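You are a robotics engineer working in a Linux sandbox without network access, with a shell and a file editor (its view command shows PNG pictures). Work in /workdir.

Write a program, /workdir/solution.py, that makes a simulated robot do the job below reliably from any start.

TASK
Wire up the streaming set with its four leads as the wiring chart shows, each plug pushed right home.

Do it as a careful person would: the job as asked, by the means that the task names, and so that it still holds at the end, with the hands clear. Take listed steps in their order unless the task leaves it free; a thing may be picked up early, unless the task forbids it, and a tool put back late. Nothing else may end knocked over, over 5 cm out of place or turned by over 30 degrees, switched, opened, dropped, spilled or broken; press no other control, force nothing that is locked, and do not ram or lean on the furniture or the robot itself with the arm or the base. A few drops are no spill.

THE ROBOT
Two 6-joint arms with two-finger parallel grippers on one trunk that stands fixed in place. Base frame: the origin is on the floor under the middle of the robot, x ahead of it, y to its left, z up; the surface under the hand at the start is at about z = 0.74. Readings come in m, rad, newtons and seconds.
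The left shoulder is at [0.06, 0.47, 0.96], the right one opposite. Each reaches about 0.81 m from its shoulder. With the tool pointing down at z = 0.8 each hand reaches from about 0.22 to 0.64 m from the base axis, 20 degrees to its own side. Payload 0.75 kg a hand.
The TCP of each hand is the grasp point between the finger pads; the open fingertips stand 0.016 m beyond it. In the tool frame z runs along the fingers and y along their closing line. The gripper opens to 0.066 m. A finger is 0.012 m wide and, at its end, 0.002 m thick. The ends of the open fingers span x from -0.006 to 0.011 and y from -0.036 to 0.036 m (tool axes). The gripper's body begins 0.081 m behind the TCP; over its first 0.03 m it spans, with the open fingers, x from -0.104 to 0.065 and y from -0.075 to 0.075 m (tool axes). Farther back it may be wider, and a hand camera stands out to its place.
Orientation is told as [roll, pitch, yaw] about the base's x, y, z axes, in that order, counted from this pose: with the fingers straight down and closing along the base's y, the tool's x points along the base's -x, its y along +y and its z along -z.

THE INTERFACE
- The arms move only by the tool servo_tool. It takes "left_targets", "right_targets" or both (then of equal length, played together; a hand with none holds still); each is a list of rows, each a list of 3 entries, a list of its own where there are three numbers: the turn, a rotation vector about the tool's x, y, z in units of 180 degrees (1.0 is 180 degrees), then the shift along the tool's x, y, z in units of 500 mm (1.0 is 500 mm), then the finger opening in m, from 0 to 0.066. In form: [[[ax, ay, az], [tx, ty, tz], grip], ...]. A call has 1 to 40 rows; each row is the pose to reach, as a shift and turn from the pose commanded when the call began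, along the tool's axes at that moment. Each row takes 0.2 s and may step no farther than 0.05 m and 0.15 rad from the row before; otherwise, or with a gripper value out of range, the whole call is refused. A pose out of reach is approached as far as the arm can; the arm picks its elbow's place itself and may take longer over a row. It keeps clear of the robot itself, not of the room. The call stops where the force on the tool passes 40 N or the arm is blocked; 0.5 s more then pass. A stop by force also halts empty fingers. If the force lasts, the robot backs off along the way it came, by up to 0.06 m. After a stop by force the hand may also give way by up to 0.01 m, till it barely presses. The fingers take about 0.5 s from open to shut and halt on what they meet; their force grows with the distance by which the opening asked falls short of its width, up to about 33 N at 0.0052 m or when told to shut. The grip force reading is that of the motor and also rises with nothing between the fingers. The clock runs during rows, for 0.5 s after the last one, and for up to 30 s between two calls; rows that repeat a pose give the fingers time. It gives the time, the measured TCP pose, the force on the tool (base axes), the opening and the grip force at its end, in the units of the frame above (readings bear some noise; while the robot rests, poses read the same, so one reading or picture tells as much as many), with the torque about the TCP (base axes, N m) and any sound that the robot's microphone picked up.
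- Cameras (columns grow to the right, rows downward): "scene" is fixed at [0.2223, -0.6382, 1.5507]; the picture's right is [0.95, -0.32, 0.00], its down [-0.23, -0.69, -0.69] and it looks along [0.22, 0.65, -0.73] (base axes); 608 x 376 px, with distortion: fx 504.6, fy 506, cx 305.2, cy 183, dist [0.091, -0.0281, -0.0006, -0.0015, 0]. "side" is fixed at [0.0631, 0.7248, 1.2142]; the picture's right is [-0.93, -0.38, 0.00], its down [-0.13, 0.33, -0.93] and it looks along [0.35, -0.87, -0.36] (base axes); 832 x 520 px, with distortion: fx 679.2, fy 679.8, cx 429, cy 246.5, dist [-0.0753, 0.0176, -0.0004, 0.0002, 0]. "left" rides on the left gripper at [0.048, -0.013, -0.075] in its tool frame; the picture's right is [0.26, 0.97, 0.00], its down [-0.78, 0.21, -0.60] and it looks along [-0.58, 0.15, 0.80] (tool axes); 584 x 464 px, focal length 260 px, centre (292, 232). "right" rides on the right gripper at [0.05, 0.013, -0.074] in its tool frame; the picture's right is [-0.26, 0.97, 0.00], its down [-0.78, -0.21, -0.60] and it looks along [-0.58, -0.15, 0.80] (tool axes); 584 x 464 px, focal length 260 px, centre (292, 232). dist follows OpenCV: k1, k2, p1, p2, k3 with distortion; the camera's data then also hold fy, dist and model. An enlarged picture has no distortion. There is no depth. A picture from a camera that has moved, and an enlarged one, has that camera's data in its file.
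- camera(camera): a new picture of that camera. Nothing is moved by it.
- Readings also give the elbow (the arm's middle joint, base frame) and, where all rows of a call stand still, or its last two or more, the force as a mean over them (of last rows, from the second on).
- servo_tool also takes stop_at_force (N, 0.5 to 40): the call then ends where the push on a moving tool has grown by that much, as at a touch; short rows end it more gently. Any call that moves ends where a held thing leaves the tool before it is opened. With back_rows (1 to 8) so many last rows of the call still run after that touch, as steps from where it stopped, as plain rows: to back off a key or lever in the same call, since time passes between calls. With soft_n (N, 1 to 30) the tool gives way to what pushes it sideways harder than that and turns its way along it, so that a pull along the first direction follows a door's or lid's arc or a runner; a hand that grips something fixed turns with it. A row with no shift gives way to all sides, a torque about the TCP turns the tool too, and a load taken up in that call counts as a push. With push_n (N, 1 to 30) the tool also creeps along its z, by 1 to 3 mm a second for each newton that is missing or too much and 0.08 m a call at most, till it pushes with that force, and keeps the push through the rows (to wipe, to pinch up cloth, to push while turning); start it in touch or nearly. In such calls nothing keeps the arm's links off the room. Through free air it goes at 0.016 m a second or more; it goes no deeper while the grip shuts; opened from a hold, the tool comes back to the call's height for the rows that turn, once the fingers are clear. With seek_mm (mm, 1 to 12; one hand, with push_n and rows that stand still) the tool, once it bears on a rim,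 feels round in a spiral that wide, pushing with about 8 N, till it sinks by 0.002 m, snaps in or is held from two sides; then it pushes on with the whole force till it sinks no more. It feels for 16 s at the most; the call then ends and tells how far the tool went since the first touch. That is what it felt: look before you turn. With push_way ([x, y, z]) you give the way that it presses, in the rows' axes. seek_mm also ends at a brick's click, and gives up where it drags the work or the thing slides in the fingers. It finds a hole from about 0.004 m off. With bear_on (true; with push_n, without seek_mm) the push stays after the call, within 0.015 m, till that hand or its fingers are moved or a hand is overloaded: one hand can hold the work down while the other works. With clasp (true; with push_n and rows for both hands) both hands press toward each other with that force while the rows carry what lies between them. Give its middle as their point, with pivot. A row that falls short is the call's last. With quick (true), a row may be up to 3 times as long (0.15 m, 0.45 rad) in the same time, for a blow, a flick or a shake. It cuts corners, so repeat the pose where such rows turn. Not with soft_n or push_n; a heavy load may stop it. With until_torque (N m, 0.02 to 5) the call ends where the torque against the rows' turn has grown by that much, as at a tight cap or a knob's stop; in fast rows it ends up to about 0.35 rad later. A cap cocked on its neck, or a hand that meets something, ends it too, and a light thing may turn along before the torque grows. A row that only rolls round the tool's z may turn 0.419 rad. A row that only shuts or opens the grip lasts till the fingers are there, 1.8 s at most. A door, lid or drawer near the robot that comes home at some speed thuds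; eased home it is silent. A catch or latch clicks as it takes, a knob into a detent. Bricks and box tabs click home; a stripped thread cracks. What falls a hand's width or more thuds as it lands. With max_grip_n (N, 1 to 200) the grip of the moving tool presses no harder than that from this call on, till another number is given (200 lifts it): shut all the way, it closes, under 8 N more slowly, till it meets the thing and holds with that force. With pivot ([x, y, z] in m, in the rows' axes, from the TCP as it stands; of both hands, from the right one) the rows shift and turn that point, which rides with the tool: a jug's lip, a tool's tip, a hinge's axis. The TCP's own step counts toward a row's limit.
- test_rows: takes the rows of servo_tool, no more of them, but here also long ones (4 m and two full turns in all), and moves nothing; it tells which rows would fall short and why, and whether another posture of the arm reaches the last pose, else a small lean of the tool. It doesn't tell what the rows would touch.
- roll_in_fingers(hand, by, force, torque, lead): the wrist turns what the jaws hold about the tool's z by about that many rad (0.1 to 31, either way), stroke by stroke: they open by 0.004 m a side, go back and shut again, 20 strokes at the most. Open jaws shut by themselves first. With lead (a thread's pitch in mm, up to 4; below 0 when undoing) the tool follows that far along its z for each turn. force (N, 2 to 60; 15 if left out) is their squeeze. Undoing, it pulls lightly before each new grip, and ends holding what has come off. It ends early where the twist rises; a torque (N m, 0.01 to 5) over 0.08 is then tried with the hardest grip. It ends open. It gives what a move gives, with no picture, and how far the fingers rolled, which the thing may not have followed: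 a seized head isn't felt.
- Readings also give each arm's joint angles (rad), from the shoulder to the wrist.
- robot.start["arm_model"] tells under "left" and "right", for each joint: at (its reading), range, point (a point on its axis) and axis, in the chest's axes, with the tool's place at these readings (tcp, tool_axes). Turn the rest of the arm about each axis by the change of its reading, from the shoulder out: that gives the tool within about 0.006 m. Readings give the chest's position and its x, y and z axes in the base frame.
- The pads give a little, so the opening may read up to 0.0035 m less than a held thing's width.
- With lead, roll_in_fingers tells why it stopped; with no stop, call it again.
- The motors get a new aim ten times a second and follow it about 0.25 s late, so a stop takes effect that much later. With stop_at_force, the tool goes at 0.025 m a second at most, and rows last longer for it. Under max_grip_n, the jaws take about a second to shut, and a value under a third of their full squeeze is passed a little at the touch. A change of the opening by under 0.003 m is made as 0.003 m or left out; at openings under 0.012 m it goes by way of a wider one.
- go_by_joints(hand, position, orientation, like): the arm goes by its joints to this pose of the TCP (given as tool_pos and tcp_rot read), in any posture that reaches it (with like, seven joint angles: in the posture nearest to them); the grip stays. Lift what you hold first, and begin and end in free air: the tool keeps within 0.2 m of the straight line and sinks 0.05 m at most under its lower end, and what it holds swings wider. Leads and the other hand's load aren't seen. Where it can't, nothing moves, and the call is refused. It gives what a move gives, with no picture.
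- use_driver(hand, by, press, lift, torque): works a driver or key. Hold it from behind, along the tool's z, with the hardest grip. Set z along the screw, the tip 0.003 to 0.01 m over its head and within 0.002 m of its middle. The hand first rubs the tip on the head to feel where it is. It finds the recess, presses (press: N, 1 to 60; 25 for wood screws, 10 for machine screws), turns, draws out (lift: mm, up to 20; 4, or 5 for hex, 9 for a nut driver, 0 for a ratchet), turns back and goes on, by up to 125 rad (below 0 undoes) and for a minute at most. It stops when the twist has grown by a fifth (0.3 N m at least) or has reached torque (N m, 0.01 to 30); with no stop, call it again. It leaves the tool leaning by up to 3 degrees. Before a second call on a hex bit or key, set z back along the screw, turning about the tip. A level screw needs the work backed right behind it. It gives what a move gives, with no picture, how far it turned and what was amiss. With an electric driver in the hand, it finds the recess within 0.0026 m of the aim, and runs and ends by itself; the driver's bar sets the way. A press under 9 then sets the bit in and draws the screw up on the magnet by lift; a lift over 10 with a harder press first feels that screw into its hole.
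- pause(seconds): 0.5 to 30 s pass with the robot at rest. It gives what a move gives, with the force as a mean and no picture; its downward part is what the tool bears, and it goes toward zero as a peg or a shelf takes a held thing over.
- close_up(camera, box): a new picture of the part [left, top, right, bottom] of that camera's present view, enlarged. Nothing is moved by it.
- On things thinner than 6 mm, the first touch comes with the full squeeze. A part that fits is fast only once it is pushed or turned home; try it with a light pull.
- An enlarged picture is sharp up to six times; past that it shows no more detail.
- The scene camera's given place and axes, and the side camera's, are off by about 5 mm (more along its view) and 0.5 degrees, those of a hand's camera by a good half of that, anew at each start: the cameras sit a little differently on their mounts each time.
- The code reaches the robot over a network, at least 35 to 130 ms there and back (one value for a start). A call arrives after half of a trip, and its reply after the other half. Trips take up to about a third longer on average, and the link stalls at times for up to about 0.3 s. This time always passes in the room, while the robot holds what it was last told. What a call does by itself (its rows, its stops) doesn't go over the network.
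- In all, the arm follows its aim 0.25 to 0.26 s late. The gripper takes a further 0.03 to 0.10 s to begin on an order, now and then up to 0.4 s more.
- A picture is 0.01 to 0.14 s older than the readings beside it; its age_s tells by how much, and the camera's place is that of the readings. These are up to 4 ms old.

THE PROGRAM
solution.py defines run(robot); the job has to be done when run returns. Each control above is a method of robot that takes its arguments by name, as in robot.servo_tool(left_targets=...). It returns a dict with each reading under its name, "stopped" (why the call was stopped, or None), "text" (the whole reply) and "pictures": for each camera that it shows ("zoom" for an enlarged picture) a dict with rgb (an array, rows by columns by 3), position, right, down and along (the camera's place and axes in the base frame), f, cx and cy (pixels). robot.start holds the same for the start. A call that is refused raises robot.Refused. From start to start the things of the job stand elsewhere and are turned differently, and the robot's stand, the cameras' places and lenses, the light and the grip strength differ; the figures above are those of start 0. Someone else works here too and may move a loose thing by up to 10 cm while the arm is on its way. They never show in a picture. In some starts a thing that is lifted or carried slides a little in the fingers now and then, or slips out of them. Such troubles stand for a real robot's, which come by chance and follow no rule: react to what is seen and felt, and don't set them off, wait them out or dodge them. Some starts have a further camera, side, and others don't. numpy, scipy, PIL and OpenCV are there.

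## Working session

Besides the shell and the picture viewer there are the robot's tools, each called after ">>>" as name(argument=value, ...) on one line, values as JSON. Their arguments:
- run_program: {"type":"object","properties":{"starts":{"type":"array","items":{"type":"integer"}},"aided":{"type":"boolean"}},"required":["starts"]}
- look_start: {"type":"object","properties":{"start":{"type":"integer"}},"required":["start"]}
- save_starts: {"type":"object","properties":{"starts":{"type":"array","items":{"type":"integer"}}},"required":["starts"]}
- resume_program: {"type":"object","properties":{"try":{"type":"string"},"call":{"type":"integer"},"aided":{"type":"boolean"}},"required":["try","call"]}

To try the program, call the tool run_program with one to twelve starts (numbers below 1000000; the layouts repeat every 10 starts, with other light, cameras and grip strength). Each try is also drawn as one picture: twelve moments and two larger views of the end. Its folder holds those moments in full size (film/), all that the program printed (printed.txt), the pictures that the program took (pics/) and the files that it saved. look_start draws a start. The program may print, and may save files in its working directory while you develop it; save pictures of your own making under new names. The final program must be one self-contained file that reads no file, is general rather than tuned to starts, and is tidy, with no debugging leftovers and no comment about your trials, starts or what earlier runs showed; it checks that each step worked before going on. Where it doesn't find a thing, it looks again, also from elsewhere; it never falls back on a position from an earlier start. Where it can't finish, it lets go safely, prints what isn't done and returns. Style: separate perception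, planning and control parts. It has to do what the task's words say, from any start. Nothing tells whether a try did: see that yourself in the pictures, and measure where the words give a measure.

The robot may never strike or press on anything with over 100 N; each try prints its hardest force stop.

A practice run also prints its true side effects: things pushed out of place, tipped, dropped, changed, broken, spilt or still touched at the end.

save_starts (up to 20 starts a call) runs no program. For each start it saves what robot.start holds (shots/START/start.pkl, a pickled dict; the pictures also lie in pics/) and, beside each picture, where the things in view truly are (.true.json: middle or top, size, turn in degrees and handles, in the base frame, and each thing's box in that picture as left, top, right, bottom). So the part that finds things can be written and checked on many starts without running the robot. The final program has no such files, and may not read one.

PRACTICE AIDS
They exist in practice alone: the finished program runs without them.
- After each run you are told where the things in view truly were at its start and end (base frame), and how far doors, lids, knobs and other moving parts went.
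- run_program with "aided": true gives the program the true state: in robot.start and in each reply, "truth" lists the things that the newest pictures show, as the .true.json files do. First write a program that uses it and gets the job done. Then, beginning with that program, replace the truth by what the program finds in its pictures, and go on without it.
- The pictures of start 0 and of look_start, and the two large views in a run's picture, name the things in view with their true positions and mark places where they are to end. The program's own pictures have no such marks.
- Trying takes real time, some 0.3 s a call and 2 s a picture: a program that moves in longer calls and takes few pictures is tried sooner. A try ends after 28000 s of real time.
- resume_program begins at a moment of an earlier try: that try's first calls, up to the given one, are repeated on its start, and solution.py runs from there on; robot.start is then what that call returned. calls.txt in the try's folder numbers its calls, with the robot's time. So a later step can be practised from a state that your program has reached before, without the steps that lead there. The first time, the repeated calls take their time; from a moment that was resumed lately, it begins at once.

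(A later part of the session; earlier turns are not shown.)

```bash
        """Take a loose plug and lift it. Tells whether it still lay where it had been seen."""
        hand = grasp.hand
        self.use(hand)
        hand.arm.grip = WIDE_OPEN
        hand.travel(backed(plug.pose @ grasp.pose, 0.06))
        self.observe(hand)
        plug = next((other for other in self.loose if same_plug(plug, other)), None)
        for distance in (20 * MM, 0):
            if plug is None:
                return False
            self.loose = [other for other in self.loose if not same_plug(plug, other)]
            seen = fit_lying_plug(self.look(hand, middle_of(plug), 2.5), hand.camera, plug.kind, plug.pose)
            plug = seen._replace(pose=lying(plug.kind, *middle_of(seen)[:2], heading(seen.pose)))
            if plug.share < 0.55:
                return False
            hand.arm.grip = grasp.opening
            if distance:
                hand.go(backed(plug.pose @ grasp.pose, distance), stride=0.01)
        self.close_on(plug, grasp)
        hand.go(shifted(hand.pose, z=0.012), backed(shifted(hand.pose, z=0.012), 0.02), stride=0.01)
        return True

    def lay_down(self, place):
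        hold, hand = self.hold, self.hold.hand
        pose = hold.carrying(place)
        lowest = apply(pose, FINGER_POINTS)[:, 2].min()
        pose = shifted(pose, z=max(TABLE + MM - lowest, 0.5 * MM))
        if np.linalg.norm(hold.pose[:3, 3] - place[:3, 3]) < 0.08 and hold.pose[2, 3] < TABLE + 0.045:
            hand.go(shifted(pose, z=0.02), stride=0.02)
        else:
            hand.travel(backed(pose, 0.03), stride=0.02)
        hand.go(pose, stride=6 * MM)
        self.hold = None
        hand.let_go()
        self.loose.append(Plug(hold.kind, place, 0.6))

    def put_back(self):
        """Get a hand free again after a setback."""
        hold, hand = self.hold, self.hold.hand
        self.setbacks[hold] += 1
        if hand.arm.gap > 3 * MM and hold.pose[2, 3] > TABLE + 0.015 and self.setbacks[hold] < 3:
            hand.go(shifted(hand.pose, x=min(0, -0.04 - hold.pose[0, 3])), stride=6 * MM)
            places = free_places(Plug(hold.kind, hold.pose, 1), self.loose, self.filled)
            place = next((place for place in places if hand.ease(hold.carrying(place)) > 0.7), None)
            if place is not None:
                return self.lay_down(place)
        self.hold = None
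        hand.let_go()

    # ---- Plugging in ----

    def enter(self, socket):
        """Bring the held plug's tongue into the socket's mouth. Gives the force with which the hand then bears on it."""
        hold, hand, mouth = self.hold, self.hold.hand, seat_of(socket)[:3, 3]

        def before(distance, y=0.0, z=0.0):
            return hold.carrying(seat_of(socket) @ frame((-KINDS[socket.kind].tongue - distance, y, z)))

        hold.measure()
        if not fit_to_push(hand, socket, hold.held):
            raise Setback(f"the {socket.kind} plug sits badly in the fingers")
        hand.travel(before(0.032), before(0.02), stride=0.02)
        for aside in self.AIMS:
            hand.locate(self.look(hand))
            hold.measure()
            if not fit_to_push(hand, socket, hold.held):
                raise Setback(f"the {socket.kind} plug has slid in the fingers")
            hand.go(before(11 * MM, *aside), stride=4 * MM)
            self.doubtful.add(socket)
            for depth, gain in ((-6.5 * MM, 0.6), (-3 * MM, 0.6), (0, 0.5)):
                hand.nudge((np.r_[depth, aside] - hold.tip(socket)) * [1, gain, gain])
                if depth < -5 * MM:
                    hold.measure()
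            force = 0
            for more, least in ((7, 0.6 * MM), (2, 1.0 * MM), (2, 1.4 * MM)):
                force += more
                hand.nudge(np.zeros(3), more, mouth, 4)
                if hold.lost or not least < hold.tip(socket)[0] < 1.8 * MM:
                    break
            hold.measure()
            if hold.tip(socket)[0] > 1.6 * MM and np.linalg.norm(hold.tip(socket)[1:]) < 2 * MM:
                return force
            hand.nudge([-0.012, 0, 0], -force, mouth, 3)
            hand.go(before(0.02), stride=6 * MM)
            self.doubtful.discard(socket)
        raise Setback(f"the {socket.kind} plug does not find its way in")

    def push_home(self, socket, force, aimed):
        """Bear on the plug harder and harder, along its axis, till it snaps in. Its tip has been aimed so deep."""
        hold, hand, tongue = self.hold, self.hold.hand, KINDS[socket.kind].tongue
        for more in [3] * int((22 - force) / 3) + [0] * 3:
            depth = hold.tip(socket)[0]
            onward = max(min(depth + 3 * MM, tongue) - aimed, 0) if more else 2.5 * MM
            aimed += onward
            reply = hand.nudge([onward, 0, 0], more, seat_of(socket)[:3, 3])
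            if "snap" in reply["text"] or reply["stopped"] or hold.lost or hold.tip(socket)[0] > tongue + 2.5 * MM:
                break
        self.doubtful.add(socket)
        self.hold = None
        hand.let_go()

    def push_again(self, socket):
        """Take hold of a plug that is in its socket but not home, and push it in."""
        plug = Plug(socket.kind, seat_of(socket) @ frame((-self.filled[socket], 0, 0)), 1)
        self.setbacks[socket.name] += 1
        grasp = grasp_for(self.hands, plug, socket, solids([]))
        if grasp is None:
            raise Setback(f"the plug in {socket.name} is out of reach")
        self.use(grasp.hand)
        grasp.hand.arm.grip = grasp.opening
        grasp.hand.travel(backed(plug.pose @ grasp.pose, 0.04))
        grasp.hand.locate(self.look(grasp.hand))
        grasp.hand.go(backed(plug.pose @ grasp.pose, 0.015), stride=0.01)
        self.close_on(plug, grasp)
        grasp.hand.arm.ramp(grasp.hand.arm.joints, 1)
        self.push_home(socket, 0, self.hold.tip(socket)[0] - 3 * MM)

    # ---- The job ----

    def carry_out(self, job):
        try:
            if not self.take(job.plug, job.grasp):
                self.setbacks[job.socket] += 0.25
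            elif job.socket is None:
                self.lay_down(job.place)
            else:
                self.push_home(job.socket, self.enter(job.socket), 0.0)
        except Setback:
            self.setbacks[job.socket] += 1
            raise

    def step(self):
        """Do the next thing that needs doing, and tell whether there was any."""
        short = [s for s, distance in self.filled.items() if distance > self.HOME and self.setbacks[s.name] < 3]
        raw = [hand for hand in self.hands if len(hand.calibration.sightings) < 3]
        if self.hold:
            self.put_back()
        elif raw:
            self.calibrate(raw[0])
        elif self.doubtful:
            self.inspect()
        elif short:
            self.push_again(short[0])
        elif self.empty:
            self.search()
            job = plan_job(self.hands, self.loose, self.empty, self.filled, self.setbacks)
            if job is None:
                return False
            self.carry_out(job)
            if len(self.empty) == 1:
                self.doubtful.update(self.filled)
        else:
            return False
        return True

    def work(self):
        for _ in range(120):
            try:
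                if not self.step():
                    break
            except (Setback, self.robot.Refused) as setback:
                print(f"Setback: {setback}")
        for hand in self.hands:
            hand.park()
        undone = [s.name for s in SOCKETS if s.wired and self.filled.get(s, np.inf) > self.HOME]
        print("Not plugged home: " + ", ".join(undone) if undone else "All eight plugs are home.")


def run(robot):
    Wiring(robot).work()
'''
s=s.replace('''    def follow(self, path, free=True, **options):''','''    def follow(self, path):''').replace('''        reply = self.play(aims + aims[-1:], **options)
        if free and not reply["stopped"]:''','''        reply = self.play(aims + aims[-1:])
        if not reply["stopped"]:''').replace('def play(self, aims, **options)','def play(self, aims)').replace('rows}, **options)','rows})').replace('''    def stand(self, rows, **options):
        return self.play([self.joints + self.lead] * rows, **options)

''','').replace('self.arm.stand(1)','self.arm.play([self.arm.joints + self.arm.lead])')
open('/workdir/src/d_control.py','w').write(s)
EOF
cat > tail.py <<'EOF'


# ---------------- development only ----------------
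import pickle as _pk, io as _io, os as _os, time as _time, traceback as _tb
from scipy.spatial.transform import Rotation as _R
np.set_printoptions(suppress=True,precision=1,linewidth=220)
def _show(T): return np.r_[T[:3,3]*1000,_R.from_matrix(T[:3,:3]).as_euler('xyz',degrees=True)]
_LOG=[];_NOTES=[];_STATE={'t':0};_SNAPS={};_VIEWS=[]
def _p(*a): _NOTES.append(' '.join(str(x) for x in (f"[{len(_LOG)-1} {_STATE['t']:.0f}s]",*a)))
class _Rec:
    def __init__(s,r):
        s._r=r;s.start=r.start;s.Refused=r.Refused;_LOG.append(('start',{},s._pack(r.start)))
    def _pack(s,rep):
        rep=dict(rep);rep['pictures']={k:{**p,'rgb':cv2.imencode('.png',p['rgb'])[1]} for k,p in (rep.get('pictures') or {}).items() if k!='scene' and k!='side'};return rep
    def __getattr__(s,n):
        def f(**k):
            rep=getattr(s._r,n)(**k);_LOG.append((n,k,s._pack(rep)));_STATE['t']=rep.get('time_s',_STATE['t'])
            x=[l for l in rep['text'].split('\n') if l.startswith(('heard','stopped','the '))]
            if x: _p('   >>',x)
            return rep
        return f
class _Pk(_pk.Pickler):
    def persistent_id(s,o):
        if isinstance(o,_Rec): return 'robot'
        if isinstance(o,type) and globals().get(o.__name__) is o and o is not Counter: return o.__name__
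def _snap(w):
    b=_io.BytesIO();e=[h.eases for h in w.hands];l=[h.lens for h in w.hands];r=[h.arm.reply for h in w.hands]
    for h in w.hands: h.eases={};h.lens={**h.lens,'rgb':np.broadcast_to(np.uint8(0),h.lens['rgb'].shape)[...,:0]};h.arm.reply={}
    _Pk(b).dump(w);_SNAPS[len(_LOG)-1]=b.getvalue()
    for h,x,y,z in zip(w.hands,e,l,r): h.eases=x;h.lens=y;h.arm.reply=z
def _load(run,call,robot):
    class U(_pk.Unpickler):
        def persistent_load(s,n): return robot if n=='robot' else globals()[n]
    return U(_io.BytesIO(_pk.load(open(f'/workdir/runs/{run}/snaps.pkl','rb'))[call])).load()
def _wrap(owner,name,after,before=None):
    g=globals() if owner is None else None
    f=g[name] if g else getattr(owner,name)
    def w(*a,**k):
        if before: before(*a,**k)
        r=f(*a,**k)
        if after: after(r,*a,**k)
        return r
    if g: g[name]=w
    else: setattr(owner,name,w)
def _pl(ps): return ' '.join(f"{p.kind[0]}({middle_of(p)[0]*1e3:.0f},{middle_of(p)[1]*1e3:.0f},{heading(p.pose)/DEG:.0f}|{p.share:.2f})" for p in ps)
def _F(h): return h.arm.reply[h.arm.side+'_wrist_force']
_wrap(Hand,'go',lambda r,h,*P,**k:_p('  go',h.arm.side,_show(P[-1]@FINGERS_DOWN),'err',_show(h.pose@FINGERS_DOWN)-_show(P[-1]@FINGERS_DOWN),'F',_F(h),'q',h.arm.joints[[2,4]].round(2).tolist()))
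_wrap(Hand,'set_grip',lambda r,h,*a,**k:_p('  grip',round(a[0],4),h.arm.gap,h.arm.reply[h.arm.side+'_grasp_force'],_show(h.pose@FINGERS_DOWN)))
def _nudge(r,h,shift,force=0,*a,**k):
    w=_STATE['w'];s=_STATE['socket'];_p('  nudge',np.array(shift)*1e3,force,'tip',w.hold.tip(s)*1e3,_show(w.hold.pose)[3:],'F',_F(h))
_wrap(Hand,'nudge',_nudge)
_wrap(Wiring,'enter',None,lambda w,s:(_STATE.update(socket=s),_snap(w),_p(' ENTER',s.name)))
_wrap(Wiring,'push_home',None,lambda w,s,*a:(_STATE.update(socket=s),_p(' PUSH',s.name,a)))
_wrap(Wiring,'put_back',None,lambda w:_p('PUT BACK'))
_wrap(Wiring,'push_again',None,lambda w,s:_p('PUSH AGAIN',s.name))
_wrap(Wiring,'step',None,lambda w:(_STATE.update(w=w),_snap(w)))
_wrap(Wiring,'observe',lambda r,w,*a,**k:_p('  loose',_pl(w.loose)))
_wrap(None,'fit_fingers',lambda r,v,g,P:_p('  fingers',round(r.share,2),_show(inv(P)@r.pose)))
_wrap(None,'find_plugs',lambda r,*a:_p('  plugs',_pl(r)))
_wrap(None,'stand_off',lambda r,v,c,s:_p(' STANDOFF',s.name,r and round(r*1e3,1),round(_STATE['best'].share,2),_show(inv(c@seat_of(s))@_STATE['best'].pose)))
_wrap(None,'plan_job',lambda j,*a:_p('JOB',j and (j.socket.name if j.socket else ('MOVE',_show(j.place)),j.grasp.hand.arm.side,_show(j.grasp.pose@FINGERS_DOWN)[[0,4]],round(j.grasp.opening*1e3),_pl([j.plug])),f"cpu {_time.process_time()-_STATE['cpu']:.1f}"),lambda *a:_STATE.update(cpu=_time.process_time()))
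def _locate(h,view,search=False,_f=Hand.locate):
    H=h.pose;r=_f(h,view,search);_p('  locate',r,_STATE['set'],_show(h.pose@FINGERS_DOWN)-_show(H@FINGERS_DOWN));return r
Hand.locate=_locate
_wrap(None,'fit_set',lambda r,*a:_STATE.update(set=(round(float(r.share),2),int(r.count))))
_wrap(None,'find_set',lambda r,*a:_STATE.update(set=('find',round(float(r.share),2),int(r.count))))
_wrap(None,'best_plug_fit',lambda r,*a,**k:_STATE.update(best=r))
def _measure(o,_f=Hold.measure):
    held=o.held;_f(o);_VIEWS.append((len(_LOG)-1,o.kind,o.hand.camera,o.hand.mount,o.held,o.hand.arm.gap,o.hand.cast,_STATE.get('socket') and _STATE['socket'].name))
    _p('  held',round(_STATE['best'].share,2),_show(inv(held)@o.held),'in set',_show(o.pose))
Hold.measure=_measure
_print=print
def print(*a): _p('PRINT',*a);_print(*a)
def _guarded(f,robot):
    t=_time.time()
    try: f(_Rec(robot))
    except Exception: _p(_tb.format_exc());raise
    finally:
        _p('real',round(_time.time()-t),'cpu',round(_time.process_time()))
        _pk.dump(_LOG,open('out.pkl','wb'));_pk.dump(_SNAPS,open('snaps.pkl','wb'));_pk.dump(_VIEWS,open('views.pkl','wb'));open('notes.txt','w').write('\n'.join(_NOTES)+'\n')
_run=run
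def run(robot): _guarded(_run,robot)
EOF
cat > t7.py <<'EOF'
from dev import *
import types
L=pickle.load(open('runs/011_start0/out.pkl','rb'));snaps=pickle.load(open('state11.pkl','rb'))[1]
first=dict(L[0][2]);first['pictures']={k:{**p,'rgb':cv2.imdecode(p['rgb'],1)} for k,p in first['pictures'].items()}
lay={0:"v(-106,187,5) v(-101,131,5) n(-43,52,-14) n(-57,-3,-14) s(-87,-49,6) s(-59,-90,11) u(-71,-156,-18) u(-99,-204,-20)",
1:"v(-116,199,15) v(-101,145,15) n(-108,95,6) n(-102,39,6) s(-87,-72,37) s(-53,-117,37) u(-68,-214,22) u(-47,-266,22)",
2:"v(-59,278,-4) v(-63,222,-4) n(-76,85,-16) n(-91,31,-16) s(-105,-52,3) s(-101,-108,3) u(-110,-167,7) u(-103,-223,7)",
3:"v(-92,163,3) v(-89,107,3) n(-87,54,3) n(-84,0,-6) s(-82,-52,-4) s(-84,-108,-8) u(-57,-224,-25) u(-80,-275,-25)",
4:"v(-91,244,-19) v(-109,191,-19) n(-93,39,3) n(-90,-17,3) s(-52,-54,-2) s(-78,-96,8) u(-87,-147,-25) u(-88,-201,-21)",
5:"v(-61,248,15) v(-47,194,15) n(-92,100,11) n(-81,45,11) s(-95,-95,26) s(-71,-145,26) u(-88,-229,16) u(-73,-283,16)",
6:"v(-91,240,7) v(-85,185,7) n(-92,59,-4) n(-96,3,-4) s(-68,-51,7) s(-57,-107,9) u(-119,-172,-27) u(-147,-218,-31)",
7:"v(-72,227,-6) v(-78,171,-6) n(-136,70,33) n(-105,23,33) s(-73,-60,21) s(-53,-113,21) u(-83,-212,16) u(-67,-266,16)",
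8:"v(-71,215,0) v(-71,159,0) n(-80,118,12) n(-68,63,11) s(-94,-43,-8) s(-131,-76,-46) u(-75,-176,-11) u(-86,-230,-11)",
9:"v(-54,181,15) v(-63,130,20) n(-75,68,-11) n(-74,25,-6) s(-78,-38,-10) s(-87,-94,-10) u(-64,-231,-27) u(-90,-281,-27)"}
K={k[0]:k for k in KINDS}
for n,t in lay.items():
    w=Wiring(types.SimpleNamespace(start=first))
    for h in w.hands: h.calibration.values[:3]=(-.005,{1:-.122,2:.028}.get(n,-.022),-.003)
    w.loose=[Plug(K[e[0]],lying(K[e[0]],*(np.array(eval(e[1:]))*[MM,MM,DEG])),1) for e in t.split()]
    out=[];t0=time.time()
    for _ in range(12):
        if not w.empty: break
        j=plan_job(w.hands,w.loose,w.empty,w.filled,w.setbacks)
        if j is None: out.append('NONE');break
        w.loose=[p for p in w.loose if p is not j.plug]
        for h in w.hands: h.active=h is j.grasp.hand
        tag=f"{j.plug.kind[0]}{middle_of(j.plug)[1]*1e3:.0f}>{j.grasp.hand.arm.side[0].upper()}{-show(j.grasp.pose@FINGERS_DOWN)[4]:.0f}>"
        if j.socket: w.filled[j.socket]=0;out.append(tag+f"{j.socket.y*1e3:.0f}")
        else: w.loose.append(j.plug._replace(pose=j.place));out.append(tag+f"MOVE{show(j.place)[[0,1,5]].round()}")
    print(n,' '.join(out),f'{time.time()-t0:.1f}s')
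EOF
python3 t7.py
```

```text
0 n52>L27>109 v131>L27>40 v187>L27>159 s-49>R27>-38 u-204>R27>-176 s-90>R27>-214 u-156>R27>-76 n-3>R27>-136 0.4s
1 s-72>R17>-38 u-214>R12>-76 s-117>R17>-214 n39>R27>-136 v145>R27>40 n95>R27>109 u-266>R17>-176 v199>L27>159 0.4s
2 n85>L27>109 s-52>R27>-38 u-167>R27>-76 u-223>R27>-176 s-108>R27>-214 n31>L27>MOVE[-86.  30.   0.] n30>R27>-136 v222>L27>40 v278>L32>159 0.5s
3 v163>L27>159 s-52>R27>-38 u-224>R27>-176 s-108>R27>-214 n54>R27>-136 u-275>R27>-76 v107>L27>40 n0>L27>109 0.4s
4 n-17>L27>109 s-54>R27>-38 u-201>R27>-176 s-96>R27>-214 u-147>R27>-76 n39>R27>-136 v191>L27>40 v244>L17>159 0.5s
5 n100>L27>109 s-95>R27>-38 u-229>R17>-76 s-145>R22>-214 n45>R27>-136 u-283>R17>-176 v194>L27>40 v248>L27>159 0.4s
6 n59>L27>109 s-51>R27>-38 u-172>R27>-76 u-218>R27>-176 s-107>R27>-214 n3>R27>-136 v185>L27>40 v240>L27>159 0.4s
7 n70>L27>109 s-60>R27>-38 u-212>R17>-176 s-113>R27>-214 n23>R27>-136 u-266>R17>-76 v171>L27>40 v227>L27>159 0.4s
8 n118>L27>109 s-43>R27>-38 u-176>R27>-76 u-230>R27>-176 s-76>R27>-214 n63>R27>-136 v159>L27>40 v215>L27>159 0.4s
9 n68>L27>109 s-38>R27>-38 u-231>R27>-176 s-94>R27>-214 n25>R27>-136 u-281>R27>-76 v130>L27>40 v181>L27>159 0.4s
```

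```bash
cd /workdir && ls && wc -l src/*.py tail.py && cat mk.sh && cat src/a_base.py
```

```text
ba3.pkl
ba4.pkl
dev.py
e.py
exp1.py
exp2.py
exp3.py
mk.sh
mont.py
mounts.pkl
old
pics
poses0.pkl
poses1.pkl
replay11.py
restore.py
runs
shots
solution.py
src
start0
state11.pkl
t1.py
t2.py
t3.py
t4.py
t5.py
t6.py
t7.py
tail.py
v
viewlog.py
x2.npy
  281 src/a_base.py
  386 src/b_vision.py
  139 src/c_plan.py
  501 src/d_control.py
   82 tail.py
 1389 total
#!/bin/sh
cat /workdir/src/*.py /workdir/tail.py $1 > /workdir/solution.py
"""Wire up the streaming set: pick up each plug and push it home in the socket that the chart gives it.

Each hand first learns from its own camera where it truly is relative to the set. All poses are then
4x4 matrices in the set's frame: x into the boxes, y to the left, z up, the origin in the OUT socket.
A plug's frame lies in the middle of its body's front, with x toward the tongue.
"""
import functools
import itertools
from collections import Counter, namedtuple

import cv2
import numpy as np

MM = 1e-3
DEG = np.pi / 180
inv = np.linalg.inv


# ======================================================================================================
# Geometry
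# ======================================================================================================

def twist(step):
    """A pose from a shift and a rotation vector."""
    pose = np.eye(4)
    pose[:3, :3] = cv2.Rodrigues(np.array(step[3:], float))[0]
    pose[:3, 3] = step[:3]
    return pose


def untwist(pose):
    turn = pose[:3, :3]
    sine = np.array([turn[2, 1] - turn[1, 2], turn[0, 2] - turn[2, 0], turn[1, 0] - turn[0, 1]]) / 2
    return np.r_[pose[:3, 3], unit(sine) * np.arctan2(np.linalg.norm(sine), (np.trace(turn) - 1) / 2)]


def frame(xyz=(0, 0, 0), roll=0.0, pitch=0.0, yaw=0.0):
    """A pose from a place and from turns about the fixed x, y and z axes."""
    return twist([*xyz, 0, 0, yaw]) @ twist([0, 0, 0, 0, pitch, 0]) @ twist([0, 0, 0, roll, 0, 0])


def from_axes(axes, place):
    left, _, right = np.linalg.svd(np.transpose(axes))
    pose = frame(place)
    pose[:3, :3] = left @ right
    return pose


def heading(pose):
    return np.arctan2(pose[1, 0], pose[0, 0])


def shifted(pose, x=0.0, y=0.0, z=0.0):
    moved = pose.copy()
    moved[:3, 3] += (x, y, z)
    return moved


def between(start, end, share):
    pose = start @ twist([0, 0, 0, *share * untwist(inv(start) @ end)[3:]])
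    pose[:3, 3] = start[:3, 3] + share * (end[:3, 3] - start[:3, 3])
    return pose


def adjoint(pose):
    """The matrix that takes a small twist from a pose's own frame to the outer frame."""
    turn = pose[:3, :3]
    return np.block([[turn, np.cross(pose[:3, 3], turn.T).T], [np.zeros((3, 3)), turn]])


def apply(pose, points):
    return np.asarray(points) @ pose[:3, :3].T + pose[:3, 3]


def unit(vectors):
    return vectors / (np.linalg.norm(vectors, axis=-1, keepdims=True) + 1e-15)


def spread(shift, turn):
    """Six standard deviations from millimetres and degrees, each one number or three."""
    return np.r_[np.broadcast_to(shift, 3) * MM, np.broadcast_to(turn, 3) * DEG]


FINGERS_DOWN = np.diag([-1.0, 1.0, -1.0, 1.0])


class Kinematics:
    """An arm's six joints, as the robot describes them."""

    def __init__(self, start, side):
        model = start["arm_model"][side]
        self.used = np.flatnonzero(np.linalg.norm(model["axis"], axis=1) > 0.5)
        chest = from_axes(start["chest axes"], start["chest position"])
        self.tool = chest @ from_axes(model["tool_axes"], model["tcp"])
        self.axes = unit(np.array(model["axis"])[self.used] @ chest[:3, :3].T)
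        self.points = apply(chest, np.array(model["point"])[self.used])
        self.zero = np.array(model["at"])[self.used]
        self.limits = np.array(model["range"])[self.used]

    def forward(self, joints):
        """The tool's pose, and its shift and turn (base axes) for a radian of each joint."""
        moved, axes, points = np.eye(4), [], []
        for axis, point, angle in zip(self.axes, self.points, joints - self.zero):
            axes.append(moved[:3, :3] @ axis)
            points.append(apply(moved, point))
            turn = twist([0, 0, 0, *axis * angle])
            turn[:3, 3] = point - turn[:3, :3] @ point
            moved = moved @ turn
        pose = moved @ self.tool
        return pose, np.c_[np.cross(axes, pose[:3, 3] - np.array(points)), axes].T

    def solve(self, target, joints):
        """Joint angles for a tool pose, and whether they reach it."""
        for _ in range(25):
            pose, jacobian = self.forward(joints)
            error = np.r_[target[:3, 3] - pose[:3, 3], untwist(target @ inv(pose))[3:]]
            if abs(error).max() < 1e-5:
                return joints, True
            damping = 1e-6 + 0.01 * error @ error
            step = np.linalg.solve(jacobian.T @ jacobian + damping * np.eye(6), jacobian.T @ error)
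            joints = np.clip(joints + step / max(1.0, abs(step).max() / 0.4), *self.limits.T)
        return joints, False

    def ease(self, joints):
        """How far the arm is from a joint's end, a straight elbow and a straight wrist; 1 is just enough."""
        return min(abs(self.limits.T - joints).min() / 0.07, joints[2] / 0.35, joints[4] / 0.25)


# ======================================================================================================
# The things: the set, its chart, the plugs and the fingers
# ======================================================================================================

Kind = namedtuple("Kind", "length width height radius tongue opening")
KINDS = {
    "video": Kind(32 * MM, 20 * MM, 11 * MM, 2.4 * MM, 7.5 * MM, (15.4 * MM, 5.9 * MM)),
    "network": Kind(28 * MM, 15 * MM, 13 * MM, 2.4 * MM, 13.5 * MM, (13.2 * MM, 9.3 * MM)),
    "sound": Kind(28 * MM, 10 * MM, 10 * MM, 0.0, 13.6 * MM, (4.3 * MM, 4.3 * MM)),
    "usb": Kind(30 * MM, 16 * MM, 9.5 * MM, 2.4 * MM, 8.3 * MM, (13.5 * MM, 5.9 * MM)),
}

Socket = namedtuple("Socket", "name kind y wired")
SOCKETS = [
    Socket("console VIDEO", "video", 159 * MM, True),
    Socket("console NET", "network", 109 * MM, True),
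    Socket("capture IN", "video", 40 * MM, True),
    Socket("capture OUT", "video", 0.0, False),
    Socket("capture SOUND", "sound", -38 * MM, True),
    Socket("capture USB", "usb", -76 * MM, True),
    Socket("computer NET", "network", -136 * MM, True),
    Socket("computer USB", "usb", -176 * MM, True),
    Socket("computer LINE", "sound", -214 * MM, True),
    Socket("computer MIC", "sound", -252 * MM, False),
]
PLATE = (26.1 * MM, 17.2 * MM)

Box = namedtuple("Box", "left right top depth front_shade top_shade")
BOXES = [
    Box(263.4 * MM, 74.1 * MM, 37.5 * MM, 171.7 * MM, 0.55, 0.85),
    Box(60.8 * MM, -97.5 * MM, 22.1 * MM, 93.4 * MM, 0.15, 0.18),
    Box(-112.1 * MM, -275.5 * MM, 33.6 * MM, 148.7 * MM, 0.30, 0.40),
]
BOARD_LEFT, BOARD_RIGHT, BOARD_FRONT, BOARD_TOP = 273.5 * MM, -285.3 * MM, 2.7 * MM, -17.5 * MM
TABLE = -46.8 * MM
PLATE_SHADE, HOLE_SHADE, WOOD_SHADE, TABLE_SHADE = 0.45, 0.15, 0.3, 0.6


def box_of(socket):
    return next(box for box in BOXES if box.right < socket.y < box.left)


def seat_of(socket):
    """The pose of a plug that is home in this socket."""
    return frame((0, socket.y, 0))


def set_edges():
    """Points on the set's edges: place, way along the edge, way to its lighter side, and two flags."""
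    rows = []

    def line(a, b, lighter, count, signed=True, socket=False):
        a, b = np.array(a), np.array(b)
        for s in (np.arange(count) + 1) / (count + 1):
            rows.append([*(a + s * (b - a)), *unit(b - a), *lighter, signed, socket])

    def rectangle(y, width, height, inside):
        for side in (-1, 1):
            z, edge = side * height / 2, y + side * width / 2
            line((0, y - width / 2, z), (0, y + width / 2, z), (0, 0, -side * inside), 6, socket=True)
            line((0, edge, -height / 2), (0, edge, height / 2), (0, -side * inside, 0), 4, socket=True)

    for socket in SOCKETS:
        rectangle(socket.y, *PLATE, np.sign(PLATE_SHADE - box_of(socket).front_shade))
        width, height = KINDS[socket.kind].opening
        if socket.kind == "sound":
            for c, s in circle(8):
                rows.append([0, socket.y + c * width / 2, s * width / 2, 0, -s, c, 0, c, s, True, True])
        else:
            rectangle(socket.y, width, height, -1)
    for box in BOXES:
        line((0, box.left, box.top), (0, box.right, box.top), (0, 0, 1), 12)
        line((box.depth, box.left, box.top), (box.depth, box.right, box.top), (0, 0, 1), 12, signed=False)
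        for y in (box.left, box.right):
            line((0, y, box.top), (box.depth, y, box.top), (0, 1, 0), 5, signed=False)
    line((0, BOXES[0].left, BOARD_TOP), (0, BOXES[0].right, BOARD_TOP), (0, 0, 1), 20)
    line((BOARD_FRONT, BOARD_LEFT, TABLE), (BOARD_FRONT, BOARD_RIGHT, TABLE), (0, 0, -1), 80)
    rows = np.array(rows, float)
    return rows[:, 0:3], rows[:, 3:6], rows[:, 6:9], rows[:, 9] > 0, rows[:, 10] > 0


def set_surface():
    """Points on the set and on the table before it, with their rough shade and whether they are wood."""
    rows = []

    def patch(xs, ys, zs, shade, wood=False):
        rows.extend([x, y, z, np.log(shade), wood] for x in xs for y in ys for z in zs)

    for box in BOXES:
        ys = np.linspace(box.right + 4 * MM, box.left - 4 * MM, 16)
        patch([0], ys, [BOARD_TOP + 4 * MM, box.top - 3 * MM], box.front_shade)
        patch([4 * MM, box.depth - 6 * MM], ys, [box.top], box.top_shade)
    both = np.array([-MM, MM])
    for socket in SOCKETS:
        patch([0], socket.y + both, 0.5 * both, HOLE_SHADE)
        patch([0], socket.y + 10 * both, [0, *5 * both], PLATE_SHADE)
        patch([0], socket.y + 19 * both, [0, *5 * both], box_of(socket).front_shade)
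    ys = np.linspace(BOARD_RIGHT + 4 * MM, BOARD_LEFT - 4 * MM, 45)
    patch([BOARD_FRONT], ys, [BOARD_TOP - 5 * MM, TABLE + 5 * MM], WOOD_SHADE, wood=True)
    patch([-7 * MM, -20 * MM], ys, [TABLE], TABLE_SHADE)
    patch([0, 10 * MM, 20 * MM], [*BOARD_LEFT + 0.035 + 5 * both, *BOARD_RIGHT - 0.035 + 5 * both], [TABLE], TABLE_SHADE)
    rows = np.array(rows, float)
    return rows[:, :3], rows[:, 3:]


def circle(count):
    turn = np.arange(count) * 2 * np.pi / count
    return np.c_[np.cos(turn), np.sin(turn)]


def plug_hulls(kind):
    """The coloured parts of a plug, its body and its cord guard, as the corners of convex solids."""
    size = KINDS[kind]

    def rings(*stations):
        return np.vstack([np.c_[np.full(24, x), radius * circle(24)] for x, radius in stations])

    if kind == "sound":
        body = rings((0, size.width / 2), (-size.length, size.width / 2))
    else:
        quarter = circle(12)[:4]
        corner = np.array([[c * flat, s * flat, up] for c, s in quarter for flat, up in quarter])
        corner = np.array([size.length, size.width, size.height]) / 2 + size.radius * (corner - 1)
        body = np.vstack([corner * s for s in itertools.product((-1, 1), repeat=3)]) - [size.length / 2, 0, 0]
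    return body, rings((-size.length, 3.9 * MM), (-size.length - GUARD, 2.7 * MM))


def finger_hulls(gap):
    """Both fingers' blades, then their roots, in the tool's frame."""
    blade = [(4.8, 0.1, 16), (-4.8, 0.1, 16), (4.8, 2.1, 16), (-4.8, 2.1, 16), (-28.6, 7.1, -53.4),
             (15.5, 5.4, -37), (15.6, 22.7, -34), (-26.6, 7.5, -58), (-30, 25.5, -58)]
    profile = [(22.5, -57), (25.5, -52), (25, -48), (23.2, -45), (20.2, -43.3), (13.3, -72), (-20, -72)]
    root = [(x, y, z) for x, z in profile for y in (0.1 * (16 - z), 25.5)] + [(-20, 6.6, -50)]
    return [(MM * np.array(part) + [0, gap / 2, 0]) * [1, side, 1] for part in (blade, root) for side in (-1, 1)]


def finger_points(gap):
    """Points all over both fingers' blades, in the tool's frame."""
    points = []
    for blade in finger_hulls(gap)[:2]:
        end, root = blade[:4], blade[[5, 4, 6, 8]]
        for up, across, out in itertools.product(np.linspace(0, 1, 14), np.linspace(0, 1, 5), (0, 0.5, 1)):
            points.append(np.outer([1 - out, out], [1 - across, across]).ravel() @ (end + up * (root - end)))
    return np.array(points)


GUARD = 10 * MM
FINGER_TIP = 16 * MM
FINGER_END = 4.8 * MM
WIDE_OPEN = 66 * MM
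EDGE_POINTS, EDGE_ALONG, EDGE_LIGHTER, EDGE_SIGNED, EDGE_OF_SOCKET = set_edges()
SURFACE_POINTS, SURFACE_LOOKS = set_surface()
HULLS = {kind: plug_hulls(kind) for kind in KINDS}
```

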